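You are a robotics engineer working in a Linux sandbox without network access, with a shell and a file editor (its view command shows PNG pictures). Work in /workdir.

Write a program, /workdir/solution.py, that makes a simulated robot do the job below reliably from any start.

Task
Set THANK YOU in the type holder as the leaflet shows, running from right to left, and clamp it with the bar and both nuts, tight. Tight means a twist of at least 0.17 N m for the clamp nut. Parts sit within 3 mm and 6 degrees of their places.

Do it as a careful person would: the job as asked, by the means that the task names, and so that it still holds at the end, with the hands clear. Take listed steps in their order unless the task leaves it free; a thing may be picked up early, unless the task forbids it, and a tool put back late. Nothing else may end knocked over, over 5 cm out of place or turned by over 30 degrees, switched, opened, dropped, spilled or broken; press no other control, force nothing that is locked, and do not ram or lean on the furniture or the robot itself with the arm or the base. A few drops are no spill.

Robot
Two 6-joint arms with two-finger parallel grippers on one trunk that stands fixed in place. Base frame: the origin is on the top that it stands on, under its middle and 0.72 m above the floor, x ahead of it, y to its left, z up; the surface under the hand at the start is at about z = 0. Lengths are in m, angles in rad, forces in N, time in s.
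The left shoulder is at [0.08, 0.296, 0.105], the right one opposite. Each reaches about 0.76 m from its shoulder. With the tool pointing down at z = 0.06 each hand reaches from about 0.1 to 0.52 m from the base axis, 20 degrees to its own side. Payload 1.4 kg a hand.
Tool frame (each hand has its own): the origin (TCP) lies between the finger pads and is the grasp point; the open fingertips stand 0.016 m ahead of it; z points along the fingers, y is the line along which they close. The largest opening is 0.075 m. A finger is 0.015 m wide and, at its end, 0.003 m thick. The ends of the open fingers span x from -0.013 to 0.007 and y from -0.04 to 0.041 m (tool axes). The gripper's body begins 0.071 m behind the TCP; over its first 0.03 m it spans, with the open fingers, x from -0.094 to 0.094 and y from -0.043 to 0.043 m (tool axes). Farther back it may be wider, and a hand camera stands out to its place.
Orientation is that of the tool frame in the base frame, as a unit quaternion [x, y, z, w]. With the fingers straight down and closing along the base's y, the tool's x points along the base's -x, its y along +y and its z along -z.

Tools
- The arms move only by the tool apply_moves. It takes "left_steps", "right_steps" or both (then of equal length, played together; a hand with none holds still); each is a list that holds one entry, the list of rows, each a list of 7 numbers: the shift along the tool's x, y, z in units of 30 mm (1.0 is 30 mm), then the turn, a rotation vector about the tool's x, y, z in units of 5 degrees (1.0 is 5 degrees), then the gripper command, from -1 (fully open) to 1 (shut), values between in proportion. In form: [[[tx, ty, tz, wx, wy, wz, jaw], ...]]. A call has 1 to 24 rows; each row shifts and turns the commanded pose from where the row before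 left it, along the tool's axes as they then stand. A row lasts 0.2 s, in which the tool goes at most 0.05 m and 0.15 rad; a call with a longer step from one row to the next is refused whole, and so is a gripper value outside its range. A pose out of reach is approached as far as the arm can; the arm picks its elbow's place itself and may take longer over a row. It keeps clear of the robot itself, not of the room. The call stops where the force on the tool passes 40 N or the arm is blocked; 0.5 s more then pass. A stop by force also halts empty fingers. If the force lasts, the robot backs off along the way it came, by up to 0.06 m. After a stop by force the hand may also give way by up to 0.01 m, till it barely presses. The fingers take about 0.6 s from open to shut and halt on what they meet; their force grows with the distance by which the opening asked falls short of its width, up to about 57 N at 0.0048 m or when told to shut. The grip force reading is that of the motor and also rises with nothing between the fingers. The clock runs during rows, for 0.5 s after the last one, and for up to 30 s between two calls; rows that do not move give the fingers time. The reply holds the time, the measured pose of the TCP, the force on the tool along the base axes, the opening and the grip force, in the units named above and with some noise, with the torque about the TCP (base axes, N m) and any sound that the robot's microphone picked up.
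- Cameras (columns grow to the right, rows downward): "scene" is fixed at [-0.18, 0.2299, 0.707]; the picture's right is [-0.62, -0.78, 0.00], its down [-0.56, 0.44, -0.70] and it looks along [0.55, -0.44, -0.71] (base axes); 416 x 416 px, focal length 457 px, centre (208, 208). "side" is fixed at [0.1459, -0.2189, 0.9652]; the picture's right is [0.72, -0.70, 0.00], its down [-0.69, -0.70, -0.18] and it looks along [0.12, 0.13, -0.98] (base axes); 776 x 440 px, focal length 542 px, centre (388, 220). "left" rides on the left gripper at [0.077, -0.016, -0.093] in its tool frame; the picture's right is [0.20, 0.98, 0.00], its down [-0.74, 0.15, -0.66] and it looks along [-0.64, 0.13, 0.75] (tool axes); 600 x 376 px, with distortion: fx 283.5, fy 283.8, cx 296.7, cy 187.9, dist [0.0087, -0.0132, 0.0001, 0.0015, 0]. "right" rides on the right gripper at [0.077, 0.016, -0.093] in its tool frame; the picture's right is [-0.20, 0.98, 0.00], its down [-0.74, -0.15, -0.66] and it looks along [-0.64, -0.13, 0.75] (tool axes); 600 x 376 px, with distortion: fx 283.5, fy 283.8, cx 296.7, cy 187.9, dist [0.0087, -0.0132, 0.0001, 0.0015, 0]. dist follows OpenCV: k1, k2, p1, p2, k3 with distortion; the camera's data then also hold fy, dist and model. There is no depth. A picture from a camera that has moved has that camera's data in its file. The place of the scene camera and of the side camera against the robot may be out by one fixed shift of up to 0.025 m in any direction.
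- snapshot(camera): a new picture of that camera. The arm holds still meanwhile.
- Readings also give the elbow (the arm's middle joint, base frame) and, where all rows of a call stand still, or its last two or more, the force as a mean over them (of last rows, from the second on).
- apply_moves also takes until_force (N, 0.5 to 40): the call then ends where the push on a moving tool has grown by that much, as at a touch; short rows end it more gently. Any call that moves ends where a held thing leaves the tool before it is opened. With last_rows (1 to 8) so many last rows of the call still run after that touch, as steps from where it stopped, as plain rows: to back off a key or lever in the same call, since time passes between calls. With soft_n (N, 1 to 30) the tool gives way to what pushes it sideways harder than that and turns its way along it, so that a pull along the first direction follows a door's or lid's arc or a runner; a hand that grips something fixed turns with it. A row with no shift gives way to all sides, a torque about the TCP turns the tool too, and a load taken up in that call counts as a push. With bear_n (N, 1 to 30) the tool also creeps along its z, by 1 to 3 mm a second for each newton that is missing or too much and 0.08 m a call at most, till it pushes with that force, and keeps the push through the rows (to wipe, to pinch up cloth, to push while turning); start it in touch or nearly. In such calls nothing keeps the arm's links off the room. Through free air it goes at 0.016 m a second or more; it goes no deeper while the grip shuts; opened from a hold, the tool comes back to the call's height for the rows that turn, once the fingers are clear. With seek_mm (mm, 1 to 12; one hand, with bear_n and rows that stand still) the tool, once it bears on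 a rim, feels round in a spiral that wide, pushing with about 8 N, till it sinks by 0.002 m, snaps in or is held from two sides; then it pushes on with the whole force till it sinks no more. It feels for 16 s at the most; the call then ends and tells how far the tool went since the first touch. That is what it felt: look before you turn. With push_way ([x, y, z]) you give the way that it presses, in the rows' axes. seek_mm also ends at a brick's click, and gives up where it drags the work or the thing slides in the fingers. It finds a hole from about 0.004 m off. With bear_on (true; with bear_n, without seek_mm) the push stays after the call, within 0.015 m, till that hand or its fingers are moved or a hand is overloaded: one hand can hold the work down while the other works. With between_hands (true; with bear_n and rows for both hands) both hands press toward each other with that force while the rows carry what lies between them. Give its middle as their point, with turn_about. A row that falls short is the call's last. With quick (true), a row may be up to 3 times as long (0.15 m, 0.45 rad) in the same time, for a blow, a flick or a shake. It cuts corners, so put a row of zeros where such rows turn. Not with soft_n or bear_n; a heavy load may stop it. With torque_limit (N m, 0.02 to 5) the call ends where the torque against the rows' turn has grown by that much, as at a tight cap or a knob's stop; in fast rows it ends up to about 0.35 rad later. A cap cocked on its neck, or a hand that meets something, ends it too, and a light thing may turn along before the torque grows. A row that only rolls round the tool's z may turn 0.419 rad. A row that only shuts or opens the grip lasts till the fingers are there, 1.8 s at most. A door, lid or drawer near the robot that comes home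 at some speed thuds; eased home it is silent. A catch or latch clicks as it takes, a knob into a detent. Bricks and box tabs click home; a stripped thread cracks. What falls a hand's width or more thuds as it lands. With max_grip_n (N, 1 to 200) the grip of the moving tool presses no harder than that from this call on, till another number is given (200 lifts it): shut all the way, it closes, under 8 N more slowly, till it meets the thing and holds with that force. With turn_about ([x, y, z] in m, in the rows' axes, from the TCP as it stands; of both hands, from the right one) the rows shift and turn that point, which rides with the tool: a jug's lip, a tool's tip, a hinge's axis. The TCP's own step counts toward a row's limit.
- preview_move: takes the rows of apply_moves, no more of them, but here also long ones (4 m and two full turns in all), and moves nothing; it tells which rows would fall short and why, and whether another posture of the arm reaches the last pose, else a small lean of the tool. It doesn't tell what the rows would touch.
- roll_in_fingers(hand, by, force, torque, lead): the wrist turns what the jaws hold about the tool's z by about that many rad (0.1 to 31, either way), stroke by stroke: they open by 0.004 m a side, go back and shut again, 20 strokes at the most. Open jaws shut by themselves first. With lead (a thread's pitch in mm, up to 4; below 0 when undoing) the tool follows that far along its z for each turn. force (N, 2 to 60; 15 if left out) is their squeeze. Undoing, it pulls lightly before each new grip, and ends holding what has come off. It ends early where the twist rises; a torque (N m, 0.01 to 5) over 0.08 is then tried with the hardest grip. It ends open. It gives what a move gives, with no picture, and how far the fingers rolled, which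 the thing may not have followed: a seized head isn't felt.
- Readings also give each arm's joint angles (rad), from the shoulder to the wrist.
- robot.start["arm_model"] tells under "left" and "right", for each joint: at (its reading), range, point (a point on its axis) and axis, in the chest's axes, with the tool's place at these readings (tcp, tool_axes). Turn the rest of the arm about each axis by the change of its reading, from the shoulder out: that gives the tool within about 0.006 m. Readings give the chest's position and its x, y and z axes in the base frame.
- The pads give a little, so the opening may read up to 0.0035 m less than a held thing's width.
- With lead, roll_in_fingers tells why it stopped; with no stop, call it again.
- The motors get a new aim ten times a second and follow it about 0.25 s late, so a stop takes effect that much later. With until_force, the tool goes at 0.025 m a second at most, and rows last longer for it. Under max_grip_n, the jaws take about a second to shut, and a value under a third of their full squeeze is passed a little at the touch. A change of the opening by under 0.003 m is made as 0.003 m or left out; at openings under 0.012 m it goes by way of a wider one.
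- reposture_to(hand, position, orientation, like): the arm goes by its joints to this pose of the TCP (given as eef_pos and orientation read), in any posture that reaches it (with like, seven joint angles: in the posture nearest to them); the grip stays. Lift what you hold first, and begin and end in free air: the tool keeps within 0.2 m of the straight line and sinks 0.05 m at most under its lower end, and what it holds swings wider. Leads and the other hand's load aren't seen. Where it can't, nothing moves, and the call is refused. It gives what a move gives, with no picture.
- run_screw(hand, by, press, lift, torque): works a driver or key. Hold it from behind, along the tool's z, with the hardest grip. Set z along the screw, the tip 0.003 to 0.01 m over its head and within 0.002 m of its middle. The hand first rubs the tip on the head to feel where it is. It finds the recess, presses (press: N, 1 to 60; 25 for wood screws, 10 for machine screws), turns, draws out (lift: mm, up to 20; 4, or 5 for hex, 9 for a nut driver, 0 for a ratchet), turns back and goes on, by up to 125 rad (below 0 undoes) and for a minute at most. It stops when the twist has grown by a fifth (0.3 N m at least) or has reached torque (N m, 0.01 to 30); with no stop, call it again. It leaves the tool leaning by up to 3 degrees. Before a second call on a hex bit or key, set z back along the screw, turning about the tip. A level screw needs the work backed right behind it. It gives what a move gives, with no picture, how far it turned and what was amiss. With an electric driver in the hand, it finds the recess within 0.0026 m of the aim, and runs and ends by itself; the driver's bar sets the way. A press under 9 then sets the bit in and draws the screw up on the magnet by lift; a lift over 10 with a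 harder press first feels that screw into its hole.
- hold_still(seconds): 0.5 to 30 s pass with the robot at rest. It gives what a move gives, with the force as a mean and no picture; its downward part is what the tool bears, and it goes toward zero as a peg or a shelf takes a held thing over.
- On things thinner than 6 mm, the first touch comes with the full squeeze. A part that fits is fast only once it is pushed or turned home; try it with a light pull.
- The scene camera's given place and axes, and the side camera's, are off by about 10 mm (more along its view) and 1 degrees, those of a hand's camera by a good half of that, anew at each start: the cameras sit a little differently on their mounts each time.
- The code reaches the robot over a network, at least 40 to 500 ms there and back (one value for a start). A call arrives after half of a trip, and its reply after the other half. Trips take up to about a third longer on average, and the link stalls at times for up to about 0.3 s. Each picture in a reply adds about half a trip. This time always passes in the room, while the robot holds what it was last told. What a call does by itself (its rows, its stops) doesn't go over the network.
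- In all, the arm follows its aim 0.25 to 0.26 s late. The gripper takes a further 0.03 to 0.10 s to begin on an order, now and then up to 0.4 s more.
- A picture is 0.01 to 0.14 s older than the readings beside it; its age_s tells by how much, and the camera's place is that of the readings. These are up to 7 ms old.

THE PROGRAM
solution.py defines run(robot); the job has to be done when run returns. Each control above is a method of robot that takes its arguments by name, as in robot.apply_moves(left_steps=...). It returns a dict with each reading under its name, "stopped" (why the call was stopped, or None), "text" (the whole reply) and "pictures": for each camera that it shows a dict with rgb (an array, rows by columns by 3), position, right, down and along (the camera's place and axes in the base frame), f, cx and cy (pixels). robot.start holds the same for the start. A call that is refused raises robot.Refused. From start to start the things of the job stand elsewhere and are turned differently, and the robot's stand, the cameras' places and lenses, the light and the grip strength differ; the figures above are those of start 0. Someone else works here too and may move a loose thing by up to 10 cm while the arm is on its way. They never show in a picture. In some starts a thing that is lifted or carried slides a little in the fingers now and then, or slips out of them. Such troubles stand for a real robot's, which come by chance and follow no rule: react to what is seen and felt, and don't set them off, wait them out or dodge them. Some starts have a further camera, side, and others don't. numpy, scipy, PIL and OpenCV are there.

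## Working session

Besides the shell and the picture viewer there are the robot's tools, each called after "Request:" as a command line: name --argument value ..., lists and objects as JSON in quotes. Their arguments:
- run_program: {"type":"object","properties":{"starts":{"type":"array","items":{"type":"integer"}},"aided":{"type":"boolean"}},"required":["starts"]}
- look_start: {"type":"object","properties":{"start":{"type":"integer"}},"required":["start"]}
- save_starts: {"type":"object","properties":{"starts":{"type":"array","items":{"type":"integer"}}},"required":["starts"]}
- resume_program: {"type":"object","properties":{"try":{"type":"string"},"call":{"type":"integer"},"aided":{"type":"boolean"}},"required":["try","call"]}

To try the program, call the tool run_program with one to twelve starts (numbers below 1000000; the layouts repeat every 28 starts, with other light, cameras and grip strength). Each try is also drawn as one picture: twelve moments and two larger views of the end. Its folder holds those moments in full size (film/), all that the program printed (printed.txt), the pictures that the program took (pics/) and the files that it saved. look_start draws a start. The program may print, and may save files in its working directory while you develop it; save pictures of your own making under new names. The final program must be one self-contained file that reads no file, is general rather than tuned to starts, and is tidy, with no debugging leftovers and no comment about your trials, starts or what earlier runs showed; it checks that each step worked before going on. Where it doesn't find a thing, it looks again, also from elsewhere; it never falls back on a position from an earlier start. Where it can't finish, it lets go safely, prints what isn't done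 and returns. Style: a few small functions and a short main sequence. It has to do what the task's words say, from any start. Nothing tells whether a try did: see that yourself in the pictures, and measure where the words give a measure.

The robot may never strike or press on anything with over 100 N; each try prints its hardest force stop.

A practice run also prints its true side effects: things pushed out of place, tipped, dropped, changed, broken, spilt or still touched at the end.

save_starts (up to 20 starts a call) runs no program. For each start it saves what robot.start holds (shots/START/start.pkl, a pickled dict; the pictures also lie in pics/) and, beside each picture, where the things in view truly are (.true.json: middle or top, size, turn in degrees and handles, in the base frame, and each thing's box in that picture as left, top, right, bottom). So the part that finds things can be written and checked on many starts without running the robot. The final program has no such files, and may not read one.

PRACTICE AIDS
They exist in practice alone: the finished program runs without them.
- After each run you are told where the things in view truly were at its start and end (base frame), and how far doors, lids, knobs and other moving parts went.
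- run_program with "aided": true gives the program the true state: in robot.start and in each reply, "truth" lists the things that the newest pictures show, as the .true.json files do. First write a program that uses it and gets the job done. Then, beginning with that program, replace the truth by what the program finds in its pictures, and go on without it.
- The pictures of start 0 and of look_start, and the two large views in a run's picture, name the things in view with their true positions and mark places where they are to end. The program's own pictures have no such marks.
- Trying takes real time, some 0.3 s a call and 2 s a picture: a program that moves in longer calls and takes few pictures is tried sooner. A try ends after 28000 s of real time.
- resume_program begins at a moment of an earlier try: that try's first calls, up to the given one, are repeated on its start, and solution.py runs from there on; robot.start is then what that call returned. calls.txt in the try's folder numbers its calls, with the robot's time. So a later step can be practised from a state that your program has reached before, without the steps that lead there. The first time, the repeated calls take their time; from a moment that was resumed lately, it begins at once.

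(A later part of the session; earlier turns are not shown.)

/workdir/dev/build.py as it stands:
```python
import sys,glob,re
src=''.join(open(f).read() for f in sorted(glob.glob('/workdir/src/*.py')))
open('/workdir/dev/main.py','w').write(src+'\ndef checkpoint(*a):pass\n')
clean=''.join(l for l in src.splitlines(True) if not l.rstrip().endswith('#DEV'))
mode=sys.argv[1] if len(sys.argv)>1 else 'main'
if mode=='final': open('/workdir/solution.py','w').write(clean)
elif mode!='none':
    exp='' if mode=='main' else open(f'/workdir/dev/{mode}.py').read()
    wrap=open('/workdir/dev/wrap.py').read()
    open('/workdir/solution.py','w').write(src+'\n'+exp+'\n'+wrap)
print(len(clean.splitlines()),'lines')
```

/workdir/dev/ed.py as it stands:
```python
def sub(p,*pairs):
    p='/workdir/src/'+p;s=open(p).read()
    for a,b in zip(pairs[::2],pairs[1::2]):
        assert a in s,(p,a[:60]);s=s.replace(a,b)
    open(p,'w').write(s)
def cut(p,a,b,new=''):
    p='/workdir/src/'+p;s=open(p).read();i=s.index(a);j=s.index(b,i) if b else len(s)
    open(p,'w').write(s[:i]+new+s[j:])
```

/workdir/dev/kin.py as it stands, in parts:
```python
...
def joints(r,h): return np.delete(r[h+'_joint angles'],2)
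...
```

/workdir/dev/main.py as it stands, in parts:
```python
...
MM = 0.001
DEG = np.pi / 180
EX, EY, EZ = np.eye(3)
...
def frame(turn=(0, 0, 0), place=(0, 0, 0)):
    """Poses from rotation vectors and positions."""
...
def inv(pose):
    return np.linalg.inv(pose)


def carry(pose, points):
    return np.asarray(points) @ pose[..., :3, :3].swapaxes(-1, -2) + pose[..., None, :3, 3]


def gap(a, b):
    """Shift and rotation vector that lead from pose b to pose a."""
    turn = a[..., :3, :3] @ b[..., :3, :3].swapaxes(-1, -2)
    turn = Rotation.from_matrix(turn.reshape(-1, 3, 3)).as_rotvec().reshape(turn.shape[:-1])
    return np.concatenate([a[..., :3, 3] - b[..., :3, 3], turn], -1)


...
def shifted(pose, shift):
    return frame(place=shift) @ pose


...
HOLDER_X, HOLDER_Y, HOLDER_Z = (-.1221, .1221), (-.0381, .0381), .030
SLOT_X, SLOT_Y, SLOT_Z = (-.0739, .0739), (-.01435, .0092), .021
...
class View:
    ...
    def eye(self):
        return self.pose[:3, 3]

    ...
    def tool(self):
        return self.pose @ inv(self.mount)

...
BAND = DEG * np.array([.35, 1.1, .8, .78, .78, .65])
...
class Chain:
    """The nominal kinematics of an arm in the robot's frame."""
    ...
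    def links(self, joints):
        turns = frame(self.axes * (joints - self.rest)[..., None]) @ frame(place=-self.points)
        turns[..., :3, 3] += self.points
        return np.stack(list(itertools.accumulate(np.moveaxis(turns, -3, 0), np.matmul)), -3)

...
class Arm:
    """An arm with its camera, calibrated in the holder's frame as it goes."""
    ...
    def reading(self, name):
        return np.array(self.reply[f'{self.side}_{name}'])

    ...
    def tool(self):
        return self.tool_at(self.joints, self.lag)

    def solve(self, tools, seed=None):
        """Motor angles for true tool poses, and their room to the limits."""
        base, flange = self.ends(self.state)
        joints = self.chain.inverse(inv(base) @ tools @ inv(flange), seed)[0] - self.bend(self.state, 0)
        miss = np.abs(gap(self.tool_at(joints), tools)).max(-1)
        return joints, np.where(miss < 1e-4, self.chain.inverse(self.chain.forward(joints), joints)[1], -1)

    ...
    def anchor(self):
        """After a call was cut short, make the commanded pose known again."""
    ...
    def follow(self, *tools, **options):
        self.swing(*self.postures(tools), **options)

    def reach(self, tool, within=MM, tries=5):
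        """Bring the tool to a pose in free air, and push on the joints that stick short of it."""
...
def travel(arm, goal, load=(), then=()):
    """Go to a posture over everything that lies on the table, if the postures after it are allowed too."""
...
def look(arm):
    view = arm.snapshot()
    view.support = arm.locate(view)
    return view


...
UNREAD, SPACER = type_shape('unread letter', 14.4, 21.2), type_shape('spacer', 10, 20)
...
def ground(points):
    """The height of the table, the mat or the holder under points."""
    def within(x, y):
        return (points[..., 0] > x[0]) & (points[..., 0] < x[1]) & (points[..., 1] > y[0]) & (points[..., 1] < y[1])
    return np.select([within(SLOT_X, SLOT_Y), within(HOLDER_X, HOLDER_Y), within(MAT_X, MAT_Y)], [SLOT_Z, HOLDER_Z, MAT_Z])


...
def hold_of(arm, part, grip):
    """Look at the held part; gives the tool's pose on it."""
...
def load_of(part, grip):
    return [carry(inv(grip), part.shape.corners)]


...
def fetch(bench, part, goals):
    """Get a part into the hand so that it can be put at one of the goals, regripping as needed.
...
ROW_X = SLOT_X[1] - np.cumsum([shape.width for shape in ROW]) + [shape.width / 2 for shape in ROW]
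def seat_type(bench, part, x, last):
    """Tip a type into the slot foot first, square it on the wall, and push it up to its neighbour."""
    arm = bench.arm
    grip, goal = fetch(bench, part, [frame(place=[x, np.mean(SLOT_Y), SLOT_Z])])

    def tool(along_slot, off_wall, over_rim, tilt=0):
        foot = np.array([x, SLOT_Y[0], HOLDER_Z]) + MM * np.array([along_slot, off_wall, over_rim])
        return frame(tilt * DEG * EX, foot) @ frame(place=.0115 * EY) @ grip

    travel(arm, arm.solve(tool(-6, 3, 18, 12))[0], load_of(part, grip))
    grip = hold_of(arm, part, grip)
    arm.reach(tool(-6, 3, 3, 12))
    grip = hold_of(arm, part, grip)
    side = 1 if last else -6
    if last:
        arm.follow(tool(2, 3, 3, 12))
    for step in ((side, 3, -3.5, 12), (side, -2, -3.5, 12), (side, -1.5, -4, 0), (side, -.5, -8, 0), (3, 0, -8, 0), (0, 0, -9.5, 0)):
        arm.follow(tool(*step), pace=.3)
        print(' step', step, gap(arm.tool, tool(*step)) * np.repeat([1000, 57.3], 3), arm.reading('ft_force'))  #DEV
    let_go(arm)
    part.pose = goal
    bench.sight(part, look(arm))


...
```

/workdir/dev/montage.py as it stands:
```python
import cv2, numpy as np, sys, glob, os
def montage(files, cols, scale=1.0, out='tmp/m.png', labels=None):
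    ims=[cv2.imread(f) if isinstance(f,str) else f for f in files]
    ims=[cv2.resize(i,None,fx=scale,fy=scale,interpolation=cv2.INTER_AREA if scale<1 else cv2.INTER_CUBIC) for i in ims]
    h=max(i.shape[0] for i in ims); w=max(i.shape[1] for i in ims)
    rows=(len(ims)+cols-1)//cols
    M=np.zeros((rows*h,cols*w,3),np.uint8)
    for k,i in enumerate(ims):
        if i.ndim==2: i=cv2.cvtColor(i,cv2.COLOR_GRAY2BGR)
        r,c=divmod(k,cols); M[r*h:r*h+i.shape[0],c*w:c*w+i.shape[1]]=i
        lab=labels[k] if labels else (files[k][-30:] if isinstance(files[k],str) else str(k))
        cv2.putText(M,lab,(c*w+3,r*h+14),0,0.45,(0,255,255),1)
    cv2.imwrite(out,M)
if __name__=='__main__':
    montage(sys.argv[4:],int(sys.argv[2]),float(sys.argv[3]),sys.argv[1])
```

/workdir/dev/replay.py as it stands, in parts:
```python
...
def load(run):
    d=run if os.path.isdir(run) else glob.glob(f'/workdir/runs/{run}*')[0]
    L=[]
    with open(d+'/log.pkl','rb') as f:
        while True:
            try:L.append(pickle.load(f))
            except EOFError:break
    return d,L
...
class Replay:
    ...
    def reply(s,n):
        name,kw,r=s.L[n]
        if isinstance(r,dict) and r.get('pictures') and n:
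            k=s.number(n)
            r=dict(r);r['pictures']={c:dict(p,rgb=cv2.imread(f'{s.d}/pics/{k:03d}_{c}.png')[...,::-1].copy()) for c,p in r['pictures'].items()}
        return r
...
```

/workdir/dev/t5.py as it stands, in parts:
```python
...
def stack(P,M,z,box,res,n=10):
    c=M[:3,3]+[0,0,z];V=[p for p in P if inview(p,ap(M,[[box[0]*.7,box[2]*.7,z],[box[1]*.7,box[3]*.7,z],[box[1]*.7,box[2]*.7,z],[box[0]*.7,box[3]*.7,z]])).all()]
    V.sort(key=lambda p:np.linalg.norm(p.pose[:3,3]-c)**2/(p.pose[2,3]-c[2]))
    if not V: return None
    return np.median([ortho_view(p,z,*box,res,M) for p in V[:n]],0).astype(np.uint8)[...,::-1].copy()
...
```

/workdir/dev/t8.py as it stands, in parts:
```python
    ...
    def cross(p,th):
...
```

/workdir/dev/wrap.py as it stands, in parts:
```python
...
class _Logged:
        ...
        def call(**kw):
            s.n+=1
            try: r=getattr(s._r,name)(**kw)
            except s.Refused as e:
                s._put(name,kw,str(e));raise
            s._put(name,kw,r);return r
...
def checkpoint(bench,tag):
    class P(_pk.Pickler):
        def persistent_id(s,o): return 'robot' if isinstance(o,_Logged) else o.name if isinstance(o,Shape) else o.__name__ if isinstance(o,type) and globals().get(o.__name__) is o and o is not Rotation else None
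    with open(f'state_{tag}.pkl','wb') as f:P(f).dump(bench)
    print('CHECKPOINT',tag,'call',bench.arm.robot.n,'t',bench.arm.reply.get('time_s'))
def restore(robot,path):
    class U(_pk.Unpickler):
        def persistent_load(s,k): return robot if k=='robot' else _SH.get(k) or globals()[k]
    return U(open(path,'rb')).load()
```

View /workdir/runs/014_start7/film.png

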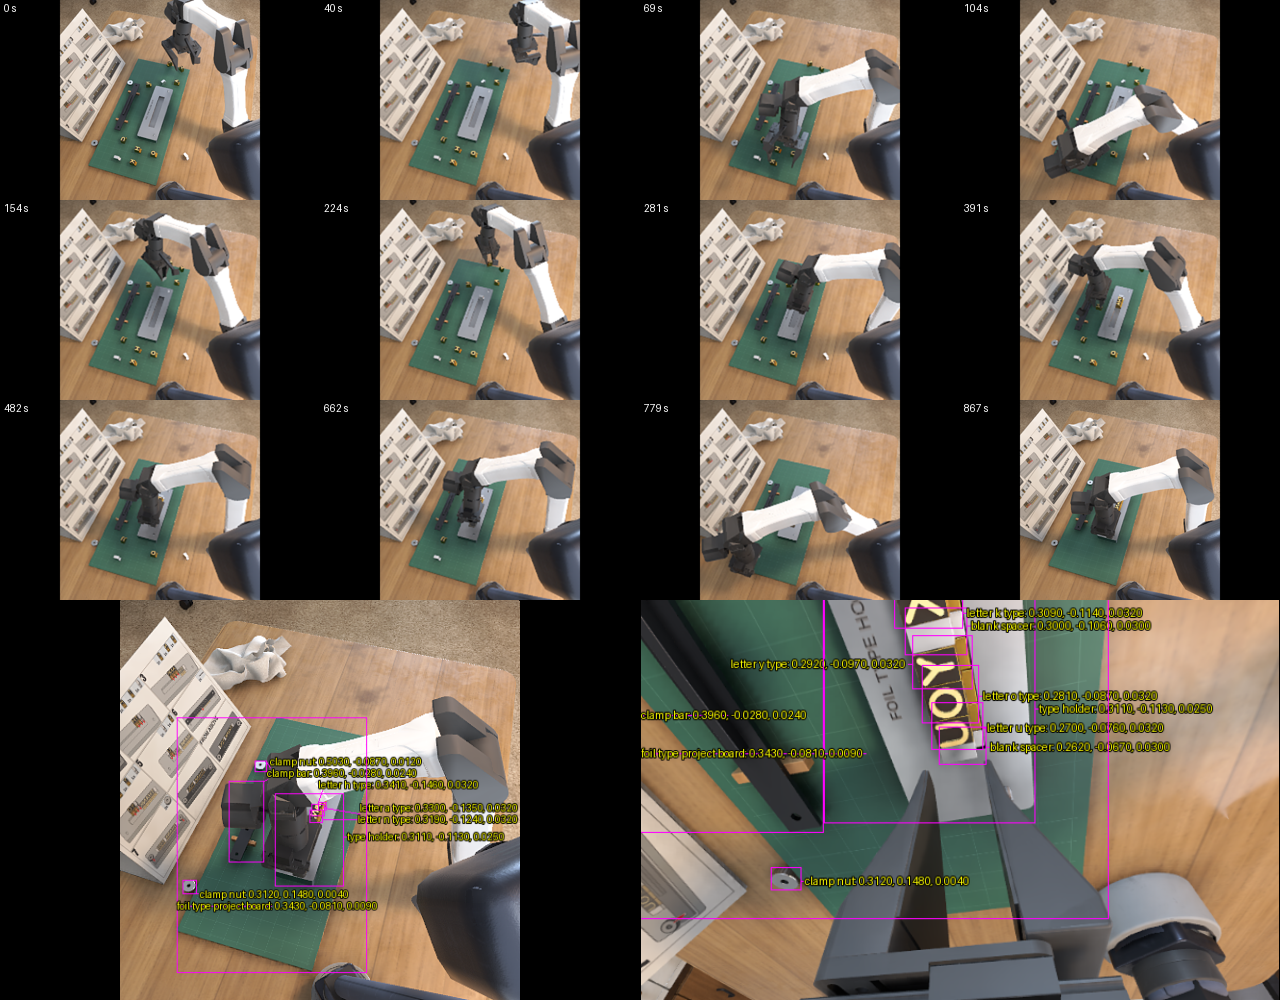

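```bash
cd /workdir && sed -n '/CHECKPOINT 1 /,/CHECKPOINT 3 /p' runs/014_start7/out.txt | cut -c1-170; grep -h CHECKPOINT runs/014_start*/out.txt | tr '\n' ';' | sed 's/\[[0-9]*\] CHECKPOINT//g'
```

```text
[112] CHECKPOINT 1 call 112 t 206.7
[112] fetch T cost 0.6230483275720163 0.39837379311441184 tool z [ 0.13  0.07 -0.99] [-1.62  2.5  29.21]
[116] sight T [-0.34 -0.15  0.02  0.06 -0.01 -1.49] 45 0.72 0.76
[117]   miss [-1.17 -0.53 -7.85 -0.8   0.83 -0.16] [-0.03 -1.16  0.22 -0.23  0.02 -0.2 ] [ 0.48 -2.31  1.05 -1.1   0.79  0.51]
[118]   miss [-0.81 -0.14 -1.41 -0.18  0.24 -0.17] [-0.03 -0.18 -0.01 -0.11  0.02 -0.21] [ 0.48 -2.49  1.05 -1.21  0.79 -0.86]
[119] sight T [ 0.07  0.07 -0.03 -0.21 -0.11 -0.89] 44 0.7 0.76
[120]   miss [-1.97 -0.12 -3.22 -0.21  0.4   0.23] [-0.12 -0.12 -0.53  0.23  0.16  0.09] [ 0.39 -1.27  0.3  -0.64  1.08  0.8 ]
[121]   miss [-0.21 -1.36 -3.05 -0.35  0.13 -0.33] [ 0.06 -0.12 -0.49  0.26 -0.19 -0.25] [-0.29 -1.39 -1.29  1.04  0.89  0.46]
[122]   miss [ 0.15 -0.54  0.44 -0.14  0.07 -0.33] [ 0.06 -0.12  0.31 -0.35 -0.08 -0.27] [-0.29 -1.52 -0.98  0.68 -0.86 -0.92]
[125] hold T [-0.45 -0.48  0.97  0.98  2.71  0.38] 45 0.79 0.017
[129] hold T [-0.02 -0.07  0.19  0.11  0.52 -0.79] 42 0.77 0.017
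[130]   miss [-0.56 -1.66 -2.84 -0.64  0.29 -0.06] [ 0.03 -0.38 -0.14 -0.17  0.08 -0.03] [-0.48  0.77  0.69 -1.04 -0.84  0.15]
[131]   miss [ 0.1  -0.58 -0.87 -0.27  0.18 -0.11] [ 0.09 -0.2   0.07 -0.17  0.08 -0.03] [-0.42 -1.3  -0.73 -1.22 -0.84  0.15]
[132]   miss [ 0.1  -0.58 -0.87 -0.27  0.18 -0.11] [ 0.09 -0.2   0.07 -0.17  0.08 -0.03] [-0.42 -1.51 -0.73 -1.39 -0.84  0.15]
[133]   miss [ 0.38  0.35  1.4   0.27  0.   -0.1 ] [ 0.09  0.2   0.07 -0.    0.08 -0.03] [-0.42 -1.31 -0.73 -1.39 -0.84  0.15]
[134]   miss [ 1.4   1.35 -0.3   0.16  0.04 -0.22] [ 0.2  -0.26  0.18  0.23  0.08 -0.03] [-0.31  0.84 -0.62 -1.16 -0.84  0.15]
[136] hold T [ 0.12  0.1  -0.25  0.05 -0.4   0.1 ] 42 0.77 0.017
[137]  step (-6, 3, -3.5, 12) [ 0.86 -1.94 -3.03 -0.91  0.4  -0.22] [ 1.  -0.2  2.2]
[138]  step (-6, -2, -3.5, 12) [-0.11  2.59 -0.56  0.14 -0.13  0.48] [6.2 1.9 1.4]
[139]  step (-6, -1.5, -4, 0) [ 0.24  0.56 -2.21 -0.15  0.27  0.19] [-5.5 -3.4 -2.7]
[140]  step (-6, -0.5, -8, 0) [ 0.76 -0.22  0.67 -0.08 -0.02 -0.13] [ 1.3 -0.6  2.7]
[141]  step (3, 0, -8, 0) [-1.75 -1.44 -1.75 -0.44  0.23  0.41] [-7.4 -0.8 -2.6]
[142]  step (0, 0, -9.5, 0) [ 0.41 -0.47 -0.14 -0.25  0.14  0.24] [5.5 1.9 0.8]
[145] sight T [-0.15 -0.29 -0.01 -0.03  0.09 -0.63] 27 0.65 0.62
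[145] CHECKPOINT 2 call 145 t 260.4
[145] fetch H cost 0.009494828388063453 0.0 tool z [-0.  0. -1.] [-3.3  2.5 29.2]
[148] sight H [ 0.14  0.1   0.08  0.25 -0.   -0.31] 54 0.75 0.73
[149]   miss [ 0.88 -0.93 -0.93 -0.41 -0.1  -0.04] [ 0.09 -0.16 -0.01 -0.25  0.09  0.06] [-0.42  0.99  0.82 -1.12  1.01  0.77]
[150] sight H [0.07 0.08 0.07 0.01 0.12 0.21] 44 0.66 0.71
[151]   miss [ 0.04 -1.16 -0.27 -0.1  -0.19  0.2 ] [-0.14  0.08 -0.2  -0.05 -0.12  0.06] [ 0.37  1.23  0.63 -0.92  0.89 -0.65]
[152]   miss [ 0.52 -1.02 -0.32 -0.13 -0.14  0.09] [-0.03  0.08 -0.21 -0.05 -0.07  0.06] [-0.38  1.23 -1.01 -0.92 -0.85 -0.65]
[153]   miss [ 0.27  0.79 -0.42 -0.03 -0.09  0.  ] [ 0.06 -0.21  0.19 -0.05 -0.07  0.06] [-0.29  0.94 -0.82 -0.92 -0.85 -0.65]
[156] hold H [ 0.19 -0.55 -0.4  -0.31 -1.17 -0.18] 42 0.71 0.017
[159] hold H [-0.38 -0.14  0.72  0.35  0.42 -0.11] 46 0.74 0.017
[160]   miss [ 1.47 -4.28 -2.77 -1.64  0.26 -0.11] [ 0.41 -0.69  0.39 -1.38  0.09  0.32] [-0.1   0.46  1.22 -2.25 -0.83 -0.39]
[161]   miss [ 0.98  0.22 -3.92 -0.14  0.22  0.08] [ 0.3  -0.45 -0.41  0.68  0.27  0.34] [ 0.65 -1.55  0.82 -1.57 -0.65  0.99]
[162]   miss [-0.7  -1.22 -1.46 -0.28  0.28  0.07] [ 0.04 -0.05 -0.18 -0.08  0.26  0.06] [ 0.69 -1.6  -0.98  0.7   1.04  1.05]
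[163]   miss [-0.61 -0.4  -0.14 -0.17  0.27  0.07] [ 0.04 -0.05  0.1  -0.26  0.26  0.06] [ 0.69 -1.6  -0.88  0.52  1.3   1.05]
[164] hold H [-0.16  0.09  0.1  -0.14 -0.27 -0.11] 45 0.73 0.017
[165]  step (-6, 3, -3.5, 12) [-1.94 -2.05 -2.7  -1.01  0.57  0.33] [ 0.9 -1.   4.7]
[166]  step (-6, -2, -3.5, 12) [-0.76  2.45 -1.78  0.13  0.43  0.11] [ 4.1  5.6 -1.4]
[167]  step (-6, -1.5, -4, 0) [-0.11  1.08 -2.97  0.2   0.25  0.03] [-4.2 -4.3 -2.8]
[168]  step (-6, -0.5, -8, 0) [ 0.    0.88 -0.39 -0.03  0.27  0.03] [-3.5 -3.3 -0.9]
[169]  step (3, 0, -8, 0) [-1.63  0.48 -1.19 -0.14  0.31 -0.17] [-7.9 -2.8 -0.3]
[170]  step (0, 0, -9.5, 0) [-0.04  0.59  0.3  -0.16  0.25 -0.03] [4.3 2.  1. ]
[173] sight H [ 0.33 -0.04  0.02 -0.17 -0.04  0.09] 41 0.75 0.68
[173] CHECKPOINT 3 call 173 t 303.3
 0 call 66 t 111.2; 1 call 113 t 214.7; 2 call 164 t 298.1; 3 call 193 t 340.9; 4 call 226 t 391.1; 5 call 275 t 470.3; 6 call 308 t 519.7; 7 call 336 t 561.9; 8 call 367 t 613.8; 9 call 417 t 696.1; 10 call 448 t 743.6; 0 call 65 t 108.4; 1 call 112 t 206.7; 2 call 145 t 260.4; 3 call 173 t 303.3; 4 call 203 t 352.5; 5 call 259 t 442.6; 6 call 289 t 489.3; 7 call 336 t 566.5; 8 call 367 t 622.1; 9 call 398 t 669.5; 10 call 450 t 757.8;
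```

```bash
cd /workdir
cat > dev/exp3.py <<'E'
def show(p): return gap(p,np.eye(4))*np.repeat([1000,57.3],3)
def run(robot):
    bench=restore(robot,'/workdir/runs/014_start7/state_10.pkl');arm=bench.arm
    part=[p for p in bench.parts if p.shape is SPACER and ground(p.middle)!=SLOT_Z][0]
    seat_type(bench,part,ROW_X[-1],True)
    checkpoint(bench,'types')
    bar=bench.parts[0];print(show(bar.pose),bar.support)
    bar.pose=frame(place=[0,.12,.018])
    grip,goal=fetch(bench,bar,frame([[0,0,0],[0,0,np.pi]],[0,-.022,HOLDER_Z]))
    at=lambda z,x=0,y=0:shifted(goal,MM*np.array([x,y,z]))@grip
    holes=lambda:(carry(arm.tool@inv(grip),[[.104,0,0],[-.104,0,0]])-carry(goal,[[.104,0,0],[-.104,0,0]])).ravel()*1000
    travel(arm,arm.solve(at(30))[0],load_of(bar,grip));grip=hold_of(arm,bar,grip)
    arm.reach(at(17));grip=hold_of(arm,bar,grip)
    checkpoint(bench,'barheld');_pk.dump((grip,goal),open('grip.pkl','wb'))
    for k in range(6):
        arm.reach(at(15),.7*MM);print('PECK',k,holes())
        for z in (10,5):
            arm.follow(at(z),pace=.3);print('  z',z,holes(),arm.reading('ft_force'))
        grip=hold_of(arm,bar,grip);print('  seen',holes())
        if k==5:break
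        arm.follow(at(18));grip=hold_of(arm,bar,grip)
E
python3 dev/build.py exp3; tail -3 runs/014_start7/calls.txt; grep -n CHECKPOINT runs/014_start7/out.txt | tail -1; sed -n 449,452p runs/014_start7/calls.txt | cut -c1-150
```

```text
1281 lines
520 864.8 s apply_moves
521 866.4 s apply_moves
522 866.6 s snapshot
290:[450] CHECKPOINT 10 call 450 t 757.8
449 757.8 s apply_moves
450 758.0 s snapshot
451 758.7 s preview_move
452 762.8 s apply_moves
```

Request:
resume_program --try "014_start7" --call 450

```text
start 7: the program ran to its end; ended at 922 s after 114 calls; force stops 0; side effects: type bar is still touched; picture: runs/015_start7/film.png
truly, at the start (base frame, m): type holder middle [0.311, -0.113, 0.025], turned -45.0 degrees; blank spacer middle [0.101, -0.121, 0.01], turned -80.0 degrees; letter t type middle [0.512, -0.29, 0.02], turned 174.0 degrees; letter h type middle [0.203, 0.019, 0.02], turned -45.0 degrees; letter a type middle [0.401, -0.263, 0.02], turned -45.0 degrees; letter n type middle [0.451, -0.151, 0.02], turned -25.0 degrees; letter k type middle [0.168, 0.055, 0.02], turned -45.0 degrees; blank spacer middle [0.21, 0.097, 0.018], turned -45.0 degrees; letter y type middle [0.461, -0.322, 0.02], turned 92.0 degrees; letter o type middle [0.161, -0.023, 0.02], turned -45.0 degrees; letter u type middle [0.265, 0.048, 0.02], turned 44.0 degrees; blank spacer middle [0.433, -0.214, 0.018], turned 15.0 degrees; clamp bar middle [0.396, -0.028, 0.024], turned -45.0 degrees; clamp nut middle [0.312, 0.148, 0.004], turned -36.0 degrees; clamp nut middle [0.503, -0.087, 0.012], turned -99.0 degrees; foil type project board middle [0.343, -0.081, 0.009], turned -45.0 degrees
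truly, at the end (base frame, m): type holder middle [0.312, -0.113, 0.025], turned -45.0 degrees; blank spacer middle [0.3, -0.105, 0.03], turned -45.0 degrees; letter t type middle [0.35, -0.156, 0.032], turned -45.0 degrees; letter h type middle [0.341, -0.146, 0.032], turned -45.0 degrees; letter a type middle [0.33, -0.135, 0.032], turned -45.0 degrees; letter n type middle [0.319, -0.124, 0.032], turned -45.0 degrees; letter k type middle [0.309, -0.114, 0.032], turned -45.0 degrees; blank spacer middle [0.262, -0.067, 0.03], turned -44.0 degrees; letter y type middle [0.292, -0.097, 0.032], turned -45.0 degrees; letter o type middle [0.281, -0.087, 0.032], turned -45.0 degrees; letter u type middle [0.27, -0.076, 0.032], turned -45.0 degrees; blank spacer middle [0.358, -0.164, 0.03], turned -45.0 degrees; clamp bar middle [0.294, -0.129, 0.048], turned -45.0 degrees; clamp nut middle [0.312, 0.148, 0.004], turned -36.0 degrees; clamp nut middle [0.503, -0.087, 0.012], turned -99.0 degrees; foil type project board middle [0.343, -0.081, 0.009], turned -45.0 degrees
real 252 cpu 6 | [114]   seen [-0.49 -1.7  21.66 -0.17 -1.18 10.25]
```

```bash
cd /workdir && sed -n '/CHECKPOINT types/,$p' runs/015_start7/out.txt | grep -v miss | cut -c1-130; ls runs/015_start7/pics | tail -16 | tr '\n' ' '; cd runs/015_start7/pics; python3 /workdir/dev/montage.py /workdir/tmp/m.png 2 1 $(ls *right.png | tail -14 | sed -n '1p;3p;4p;14p')
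```

```text
[31] CHECKPOINT types call 31 t 804.7
[31] [ -0.01 119.78  18.36   0.02  -0.02  -0.02] 0.8017797320412575
[31] fetch bar cost 0.6666666666666667 0.0 tool z [ 0.  0. -1.] [-0.9  0.  21.6]
[34] sight bar [-0.07 -0.06  0.02  0.45  0.07  0.03] 59 0.7 0.65
[37] sight bar [ 0.25  0.04  0.01  0.02  0.05 -0.03] 65 0.73 0.66
[44] hold bar [ 0.05  0.53  0.76 -0.03  0.45  0.14] 54 0.82 0.0054
[47] hold bar [-1.85 -0.14  0.33  0.85  0.69  0.06] 48 0.76 0.0054
[52] hold bar [-0.24  0.07 -0.16  0.03 -0.62  0.01] 46 0.75 0.0054
[52] CHECKPOINT barheld call 52 t 834.2
[58] PECK 0 [-1.04 -0.83 12.67 -1.03 -1.58 14.57]
[59]   z 10 [-0.13 -1.86 10.92 -0.13 -2.08 11.37] [1.9 0.1 5.5]
[60]   z 5 [-0.11 -1.33 10.91 -0.11 -1.57 11.35] [ 3.2  3.6 12. ]
[61] hold bar [ 4.35  0.01 -0.22  0.11  0.6   0.01] 50 0.77 0.0054
[61]   seen [ 4.51 -1.78 12.74  4.52 -1.77 10.96]
[63] hold bar [-2.13 -0.1   0.38 -0.1  -0.09  0.04] 51 0.8 0.0054
[68] PECK 1 [-0.01 -0.78 14.58 -0.01 -0.49 14.93]
[69]   z 10 [-0.08 -1.63 11.28 -0.08 -1.1  10.82] [0.2 0.1 6.1]
[70]   z 5 [ 0.43 -1.82 11.43  0.43 -0.79 11.15] [3.2 4.4 5.7]
[71] hold bar [ 1.71  0.05 -3.49  2.39  2.84  0.02] 46 0.75 0.0054
[71]   seen [ 1.75 -1.87 20.1   2.01 -0.74  9.79]
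[73] hold bar [-0.98  0.01  1.68 -0.97 -1.82 -0.08] 48 0.77 0.0054
[78] PECK 2 [ 0.48 -0.44 15.01  0.48 -0.13 15.05]
[79]   z 10 [ 0.48 -0.52 14.8   0.48 -0.22 14.81] [4.3 3.9 3.5]
[80]   z 5 [ 0.06 -0.46 13.01  0.06 -0.5  13.01] [ 1.6  2.  12.1]
[81] hold bar [-0.54 -0.    1.06 -0.73  0.07  0.13] 49 0.78 0.0054
[81]   seen [-0.12 -1.75 12.36 -0.12 -1.14 11.94]
[83] hold bar [ 0.01  0.01  0.24 -0.49 -0.15  0.  ] 49 0.78 0.0054
[89] PECK 3 [-0.01 -0.53 14.31 -0.01 -0.81 14.37]
[90]   z 10 [ 0.37 -1.77 12.27  0.37 -1.67 11.94] [ 1.1 -0.1  6.5]
[91]   z 5 [-0.23 -1.6  11.75 -0.23 -1.91 11.45] [ 0.8 -0.8  9.1]
[92] hold bar [-2.38 -0.02  0.19  0.51  0.3  -0.05] 49 0.78 0.0054
[92]   seen [-2.5  -1.96 12.45 -2.5  -2.15 11.22]
[94] hold bar [ 4.8   0.01 -0.3  -0.13 -0.03  0.02] 48 0.75 0.0054
[100] PECK 4 [ 0.11 -1.94 13.6   0.11 -1.61 13.92]
[101]   z 10 [ 1.17 -2.05 12.73  1.17 -1.14 11.57] [0.5 0.8 5.9]
[102]   z 5 [ 0.57 -1.56 12.48  0.58 -1.06 11.34] [ 2.3  2.8 12.3]
[103] hold bar [-2.6  -0.01  0.09 -0.07  0.1   0.01] 50 0.79 0.0054
[103]   seen [-1.71 -2.2  12.77 -1.71 -1.36 11.37]
[105] hold bar [-0.01 -0.   -0.01  0.23 -0.05 -0.03] 48 0.77 0.0054
[111] PECK 5 [ 0.29 -1.07 14.79  0.29 -0.84 14.16]
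[112]   z 10 [-0.07 -1.22 12.44 -0.07 -0.97 12.25] [-0.5 -0.2  5.1]
[113]   z 5 [-0.07 -1.35 11.88 -0.07 -1.09 11.71] [1.3 0.8 9.7]
[114] hold bar [-0.1   0.15 -3.93 -1.77  3.2   0.3 ] 49 0.77 0.0054
[114]   seen [-0.49 -1.7  21.66 -0.17 -1.18 10.25]
574_right.json 574_right.png 583_right.json 583_right.png 585_right.json 585_right.png 594_right.json 594_right.png 596_right.json 596_right.png 605_right.json 605_right.png 607_right.json 607_right.png 617_right.json 617_right.png 
```

View /workdir/tmp/m.png

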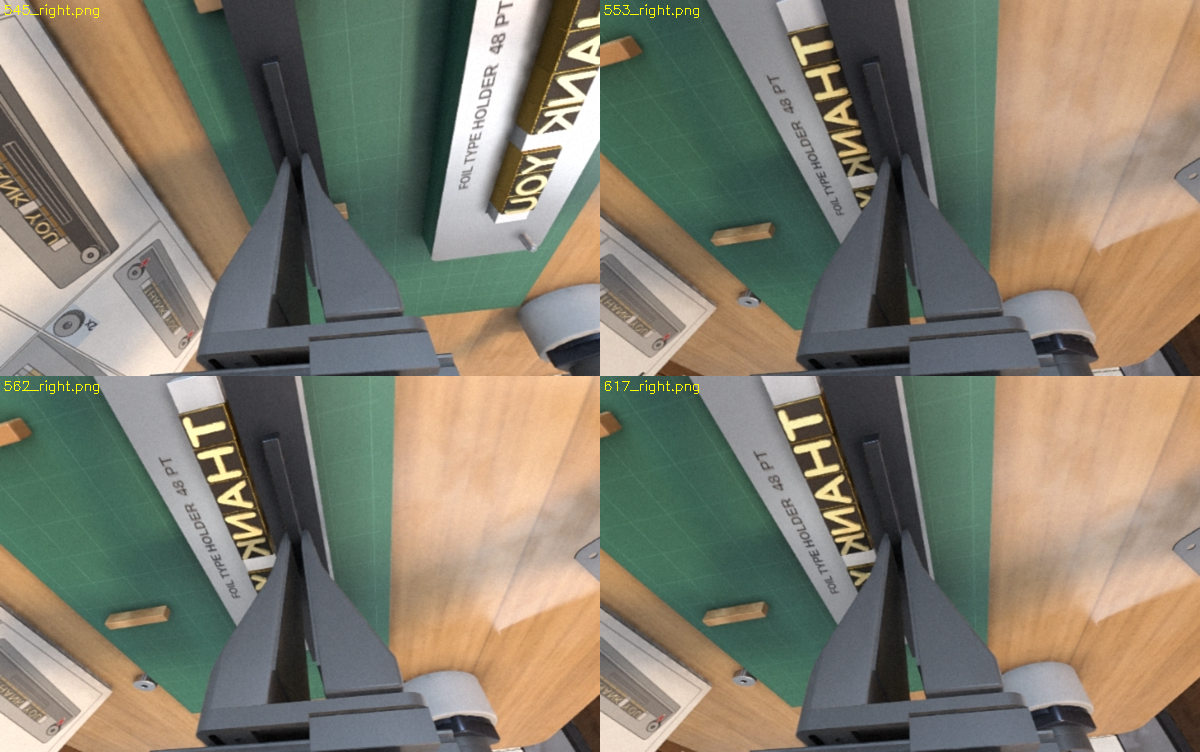

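```bash
cd /workdir/dev && cat > w3.py <<'E'
from replay import *
import main,io,contextlib,inspect
from main import *
rec=[]
old=Arm.play
def play(s,aims,**k):
    a,m=s.joints.copy(),s.aim.copy();old(s,aims,**k)
    st=[f.function for f in inspect.stack(0)[1:4]]
    if s.side=='right':rec.append(dict(q0=a,a0=m,aims=np.array(aims),q=s.joints.copy(),by=st[0]+'<'+st[1]+'<'+st[2],run=r,f=s.reading('ft_force')))
Arm.play=play
for r in ('014_start7','014_start24'):
    R=Replay(r)
    try:
        with contextlib.redirect_stdout(io.StringIO()): run(R)
    except End: print('end',R.n)
pickle.dump((rec,Chain(R.start,'right')),open('../tmp/rec.pkl','wb'))
E
OMP_NUM_THREADS=1 python3 w3.py; cat > w4.py <<'E'
from replay import *
from main import *
import collections
rec,ch=pickle.load(open('../tmp/rec.pkl','rb'));print(collections.Counter(r['by'] for r in rec))
def grav(q):
    L=ch.links(q);ax=(L[:,:3,:3]@ch.axes[...,None])[...,0];pt=carry(L,ch.points[:,None])[:,0];T=L[-1]@ch.home
    ms=[(1,(pt[1]+pt[2])/2,1.5),(2,(pt[2]+pt[3])/2,1.),(3,pt[4],.5),(5,carry(T,[[-.04,0,-.11]])[0],1.)]
    return np.array([sum(np.cross(p-pt[j],-EZ*m*9.8)@ax[j] for k,p,m in ms if k>=j) for j in range(6)])
for run in ('014_start7','014_start24'):
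  F=[r for r in rec if r['run']==run and 'seat_type' not in r['by'].split('<')[2:] or r['run']==run and 'reach' in r['by']]
  G=np.array([grav(r['q']) for r in F]);E=np.array([r['aims'][-1]-r['q'] for r in F])/DEG
  def last(r):
    d=np.diff(np.vstack([r['a0'],r['aims']]),axis=0);return [next((x for x in d[::-1,j] if abs(x)>1e-6),0) for j in range(6)]
  S=np.sign([last(r) for r in F]);M=np.array([r['q']-r['q0'] for r in F])/DEG;one=np.array([len(r['aims'])<=2 for r in F])
  for j in range(6):
    out=[]
    for lo,hi in((.08,.5),(.5,1.5),(1.5,30)):
        m=one&(M[:,j]*S[:,j]>lo)&(M[:,j]*S[:,j]<hi)
        if m.sum()<6:continue
        X=np.c_[S[m,j],np.ones(m.sum()),G[m,j]-G[:,j].mean(),S[m,j]*(G[m,j]-G[:,j].mean())][:,:4 if j in(1,2,3,4) else 2]
        c=np.linalg.lstsq(X,E[m,j],rcond=None)[0];out.append(f'[{lo}] n{m.sum()} {c} sd {np.std(E[m,j]-X@c):.2f}')
    st=one&(abs(M[:,j])<.03)
    print(j+1,'g',G[:,j].mean().round(1),G[:,j].std().round(1),*out,'stuck',np.percentile(E[st,j],[1,99]))
E
python3 w4.py
```

```text
Counter({'swing<follow<seat_type': 134, 'reach<grasp<fetch': 120, 'swing<reach<grasp': 66, 'reach<seat_type<run': 62, 'swing<travel<grasp': 33, 'grip<grasp<fetch': 33, 'swing<follow<grasp': 33, 'swing<follow<let_go': 33, 'swing<travel<take_views': 32, 'swing<travel<seat_type': 22, 'swing<reach<seat_type': 22, 'grip<let_go<seat_type': 22, 'swing<prepare<run': 12, 'swing<travel<set_down': 11, 'swing<reach<set_down': 11, 'swing<follow<set_down': 11, 'grip<let_go<set_down': 11, 'reach<set_down<fetch': 7})
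1 g 0.0 0.0 [0.08] n88 [0.35 0.09] sd 0.16 [0.5] n34 [0.23 0.13] sd 0.13 [1.5] n8 [0.21 0.09] sd 0.24 stuck [-0.42  0.74]
2 g 8.2 2.0 [0.08] n61 [ 1.26 -0.19  0.01  0.04] sd 0.32 [0.5] n51 [ 1.22 -0.42 -0.03  0.09] sd 0.22 [1.5] n13 [ 1.06 -0.23 -0.02  0.09] sd 0.21 stuck [-2.12  1.23]
3 g 5.1 0.1 [0.08] n38 [ 1.04  0.09 -0.31 -0.31] sd 0.23 [0.5] n29 [ 0.8   0.09 -0.35 -0.39] sd 0.28 [1.5] n88 [ 0.78  0.14 -0.89  0.89] sd 0.33 stuck [-1.11  1.56]
4 g 0.2 0.1 [0.08] n35 [ 1.01 -0.13 -0.26  0.1 ] sd 0.24 [0.5] n34 [ 0.83 -0.3  -0.09  0.21] sd 0.28 [1.5] n89 [ 0.88 -0.25 -0.01  0.73] sd 0.29 stuck [-1.4   0.67]
5 g -0.0 0.1 [0.08] n74 [ 0.81  0.07 -1.28  0.26] sd 0.25 [0.5] n38 [ 0.65  0.07 -0.86 -0.3 ] sd 0.22 stuck [-0.91  1.25]
6 g 0.0 0.0 [0.08] n85 [0.68 0.04] sd 0.16 [0.5] n33 [0.65 0.02] sd 0.24 [1.5] n11 [ 0.66 -0.03] sd 0.21 stuck [-0.76  0.97]
1 g 0.0 0.0 [0.08] n78 [ 0.36 -0.01] sd 0.15 [0.5] n25 [ 0.27 -0.04] sd 0.16 [1.5] n11 [ 0.45 -0.24] sd 0.13 stuck [-0.64  0.47]
2 g 8.0 2.4 [0.08] n68 [ 1.15 -0.39  0.03  0.07] sd 0.36 [0.5] n57 [ 1.17 -0.39 -0.02  0.11] sd 0.27 [1.5] n15 [ 0.72 -0.25 -0.04 -0.08] sd 0.26 stuck [-2.12  1.55]
3 g 5.2 0.2 [0.08] n25 [ 0.99  0.1  -0.49 -0.23] sd 0.17 [0.5] n24 [ 0.92  0.14  0.29 -0.03] sd 0.28 [1.5] n83 [ 0.74  0.28  1.63 -1.01] sd 0.58 stuck [-1.14  1.38]
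4 g 0.4 0.2 [0.08] n31 [ 0.97 -0.14 -0.21  0.54] sd 0.30 [0.5] n31 [ 0.82 -0.28 -0.14  0.47] sd 0.32 [1.5] n81 [ 0.85 -0.2  -0.35  0.19] sd 0.36 stuck [-1.32  1.04]
5 g 0.0 0.1 [0.08] n58 [ 0.66 -0.09 -1.27 -0.44] sd 0.25 [0.5] n59 [ 0.61 -0.02 -1.29 -0.66] sd 0.13 [1.5] n9 [ 0.63 -0.14 -2.16 -0.27] sd 0.11 stuck [-0.95  0.77]
6 g 0.0 0.0 [0.08] n96 [0.64 0.05] sd 0.25 [0.5] n29 [ 0.58 -0.02] sd 0.22 [1.5] n6 [ 0.72 -0.12] sd 0.11 stuck [-0.72  0.82]
```

```bash
cd /workdir && cat > dev/exp3.py <<'E'
def show(p): return gap(p,np.eye(4))*np.repeat([1000,57.3],3)
def run(robot):
    bench=restore(robot,'/workdir/runs/015_start7/state_barheld.pkl');arm=bench.arm;bar=bench.parts[0]
    grip,goal=_pk.load(open('/workdir/runs/015_start7/grip.pkl','rb'));print(show(grip),show(goal))
    grip[0,3]-=.0018*np.sign(goal[0,0])*0
    at=lambda z,x=0,y=0:shifted(goal,MM*np.array([x,y,z]))@grip
    holes=lambda:(carry(arm.tool@inv(grip),[[.104,0,0],[-.104,0,0]])-carry(goal,[[.104,0,0],[-.104,0,0]])).ravel()*1000
    for k,(x,y) in enumerate(((0,0),(-2,0),(2,1),(0,1))):
        arm.reach(at(15,x,y),MM);print('SEEK',k,holes())
        arm.call('apply_moves',right_steps=[[[0,0,0,0,0,0,1]]*4],bear_n=6,seek_mm=4);arm.adrift=True
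        print('  ',holes(),arm.reply['stopped'],{k:v for k,v in arm.reply.items() if not k.startswith(('left','right','chest')) and k not in('text','pictures','stopped')},arm.reading('ft_force'))
        look(arm);print('  seen',holes())
        arm.call('apply_moves',right_steps=[[[0,0,-.2,0,0,0,1]]*4+[[0,0,0,0,0,0,1]]*2]);print('  up',holes(),arm.reply['stopped'])
        arm.anchor();look(arm)
E
python3 dev/build.py exp3; sed -n 500,504p runs/015_start7/calls.txt
```

```text
1281 lines
500 832.7 s apply_moves
501 834.2 s apply_moves
502 834.4 s snapshot
503 836.3 s apply_moves
504 837.8 s apply_moves
```

Request:
resume_program --try "015_start7" --call 502

```text
start 7: the program ran to its end; ended at 944 s after 40 calls; force stops 0; side effects: type bar is still touched; picture: runs/016_start7/film.png
truly, at the start (base frame, m): type holder middle [0.311, -0.113, 0.025], turned -45.0 degrees; blank spacer middle [0.101, -0.121, 0.01], turned -80.0 degrees; letter t type middle [0.512, -0.29, 0.02], turned 174.0 degrees; letter h type middle [0.203, 0.019, 0.02], turned -45.0 degrees; letter a type middle [0.401, -0.263, 0.02], turned -45.0 degrees; letter n type middle [0.451, -0.151, 0.02], turned -25.0 degrees; letter k type middle [0.168, 0.055, 0.02], turned -45.0 degrees; blank spacer middle [0.21, 0.097, 0.018], turned -45.0 degrees; letter y type middle [0.461, -0.322, 0.02], turned 92.0 degrees; letter o type middle [0.161, -0.023, 0.02], turned -45.0 degrees; letter u type middle [0.265, 0.048, 0.02], turned 44.0 degrees; blank spacer middle [0.433, -0.214, 0.018], turned 15.0 degrees; clamp bar middle [0.396, -0.028, 0.024], turned -45.0 degrees; clamp nut middle [0.312, 0.148, 0.004], turned -36.0 degrees; clamp nut middle [0.503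, -0.087, 0.012], turned -99.0 degrees; foil type project board middle [0.343, -0.081, 0.009], turned -45.0 degrees
truly, at the end (base frame, m): type holder middle [0.313, -0.114, 0.025], turned -45.0 degrees; blank spacer middle [0.301, -0.106, 0.03], turned -45.0 degrees; letter t type middle [0.352, -0.156, 0.032], turned -45.0 degrees; letter h type middle [0.342, -0.146, 0.032], turned -45.0 degrees; letter a type middle [0.331, -0.135, 0.032], turned -45.0 degrees; letter n type middle [0.32, -0.125, 0.032], turned -45.0 degrees; letter k type middle [0.31, -0.114, 0.032], turned -45.0 degrees; blank spacer middle [0.263, -0.068, 0.03], turned -45.0 degrees; letter y type middle [0.293, -0.097, 0.032], turned -45.0 degrees; letter o type middle [0.282, -0.087, 0.032], turned -45.0 degrees; letter u type middle [0.272, -0.076, 0.032], turned -45.0 degrees; blank spacer middle [0.36, -0.164, 0.03], turned -45.0 degrees; clamp bar middle [0.296, -0.13, 0.048], turned -45.0 degrees; clamp nut middle [0.312, 0.148, 0.004], turned -36.0 degrees; clamp nut middle [0.503, -0.087, 0.012], turned -99.0 degrees; foil type project board middle [0.344, -0.082, 0.009], turned -45.0 degrees
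real 245 cpu 2 | [38]   up [-1.36  0.27 12.62 -1.34 -1.6  10.76] None
```

```bash
cd /workdir && grep -v miss runs/016_start7/out.txt | cut -c1-400
```

```text
[0] [  0.92   0.32  21.52 179.03   0.27  -1.27] [  0. -22.  30.   0.   0.   0.]
[5] SEEK 0 [-0.14 -0.11 13.64 -0.13  0.02 15.53]
[6]    [ 3.97 10.66 13.8   4.   10.19 10.02] None {'time_s': 860.4, 'the right tool went since the first touch': [0.0008, -0.0004, -0.0003]} [-3.6  1.2  7. ]
[7]   seen [ 2.99 11.35 14.39  3.03  9.85 10.56]
[8]   up [ 3.66  2.36 20.22  3.69  0.77 16.72] None
[13] SEEK 1 [-2.83  0.16 14.47 -2.82  0.32 15.29]
[14]    [ 0.84 10.74 13.58  0.88 12.67 10.29] None {'time_s': 887.1, 'the right tool went since the first touch': [0.0014, -0.0004, 0.0]} [1.3 1.5 6.7]
[15]   seen [ 1.01 11.45 14.5   1.05 13.39 11.04]
[16]   up [  0.76 -10.04  14.37   0.8   -8.22  10.9 ] None
[24] SEEK 2 [-0.32 -0.61 10.44 -0.3  -0.99 13.15]
[25]    [ 0.12 -0.04  0.4   0.15  1.36 -2.8 ] None {'time_s': 919.0, 'the right tool went since the first touch': [0.0001, -0.0005, -0.0012]} [ 0.2 -0.4  6.5]
[26]   seen [-0.1   0.04  0.96 -0.08  1.55 -2.03]
[27]   up [-0.63 -1.22  5.26 -0.6   0.65  2.06] None
[35] SEEK 3 [ 0.13  0.38 13.46  0.13  0.19 13.36]
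[36]    [-1.69  1.5  -0.08 -1.67 -0.81 -1.89] stopped in row 4 (right hand): it sank and bears again, or is held from two sides; the commanded pose is now the measured one {'time_s': 940.5, 'the right tool went since the first touch': [-0.0008, 0.0014, -0.012], 'stopped in row 4 (right hand)': 'it sank and bears again, or is held from two sides; the commanded pose is now the measured one'} [ 0.5 -
[37]   seen [-1.15  1.48  0.5  -1.13 -0.41 -1.45]
[38]   up [-1.36  0.27 12.62 -1.34 -1.6  10.76] None
```

```bash
cd /workdir && ls runs | tail -4 && cd dev && python3 - <<'E'
from replay import *
d,L=load('016_start7')
for n in (6,15,25,36):
    print(n,L[n][0],{k:v for k,v in L[n][1].items() if 'steps' not in k})
print(L[6][2]['text'][:900])
for n in (5,6,8): print(n,np.array(L[n][2]['right_eef_pos'])*1000,np.degrees(L[n][2]['right_joint angles']))
E
```

```text
014_start24
014_start7
015_start7
016_start7
6 apply_moves {'bear_n': 6, 'seek_mm': 4}
15 snapshot {'camera': 'right'}
25 apply_moves {'bear_n': 6, 'seek_mm': 4}
36 apply_moves {'bear_n': 6, 'seek_mm': 4}
time_s: 860.4
left_eef_pos: [0.0973, 0.4988, 0.1416]
left_orientation: [-0.655, 0.756, 0.003, -0.005]
left_ft_force: [1.7, 4.8, 2.0]
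left_mean force: [1.3, 4.4, 1.99]
left_wrist_torque: [0.05, -0.05, 0.03]
left_gripper_width: 0.0751
left_grip_force: 0.1
left_joint angles: [-1.386, -0.094, 0.0, 1.85, 1.389, 1.581, 0.042]
left_elbow: [0.059, 0.2951, 0.3681]
right_eef_pos: [0.3083, -0.1245, 0.0628]
right_orientation: [0.932, -0.362, 0.011, -0.029]
right_ft_force: [-3.6, 1.2, 7.0]
right_mean force: [-0.99, 0.7, 6.2]
right_wrist_torque: [-0.09, -0.06, 0.03]
right_gripper_width: 0.0054
right_grip_force: 57.9
right_joint angles: [0.757, 0.073, 0.0, 2.0, 1.007, 1.567, -1.642]
right_elbow: [0.0891, -0.273, 0.368]
right joints allow a turn about the tool's z of: [3.84, -0.349]
the right tool went since the first touch: [0.0008, -0.0004, -0.0003]
chest position: [-0.0001, 0.0001, 0.1051]
chest axes
5 [ 299.9 -129.3   66. ] [ 42.97   6.7    0.   110.7   64.23  88.29 -94.08]
6 [ 308.3 -124.5   62.8] [ 43.37   4.18   0.   114.59  57.7   89.78 -94.08]
8 [ 302.8 -132.3   69.3] [ 42.91   4.18   0.   112.99  61.82  89.5  -94.31]
```

```bash
cd /workdir
cat > dev/exp3.py <<'E'
def run(robot):
    bench=restore(robot,'/workdir/runs/015_start7/state_barheld.pkl');arm=bench.arm
    arm.follow(shifted(arm.tool,.05*EZ));base=arm.joints.copy()
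    def go(seq):
        rows=arm.rows(seq);arm.call('apply_moves',right_steps=[rows.tolist()]);arm.aim=seq[-1]
    for name,back,n in (('step',1.2,1),('ramp',1.2,5),('big',3,1)):
        out=[]
        for k in range(10):
            a=base-BAND-back*DEG;b=base+BAND+.06*DEG*k
            go([(a+arm.aim)/2]+[a]*3+list(np.linspace(a,b,n+1)[1:])+[b]*3)
            out.append((arm.joints-base)/DEG-.06*k)
        print(name);print(np.array(out).T)
    out=[]
    go([base-BAND-1*DEG]*4+[base+BAND]*4)
    for k in range(10):
        q=arm.joints.copy();b=q+BAND+.12*DEG;go([b+.5*DEG]+[b]*3);out.append((arm.joints-q)/DEG)
    print('kick');print(np.array(out).T)
    out=[]
    for k in range(10):
        b=base+.1*DEG*k;go([b+BAND*s for s in 2.2*(-1.)**np.arange(14)*np.linspace(1,.35,14)]+[b]*2);out.append((arm.joints-b)/DEG)
    print('dither');print(np.array(out).T)
E
python3 dev/build.py exp3
```

```text
1281 lines
```

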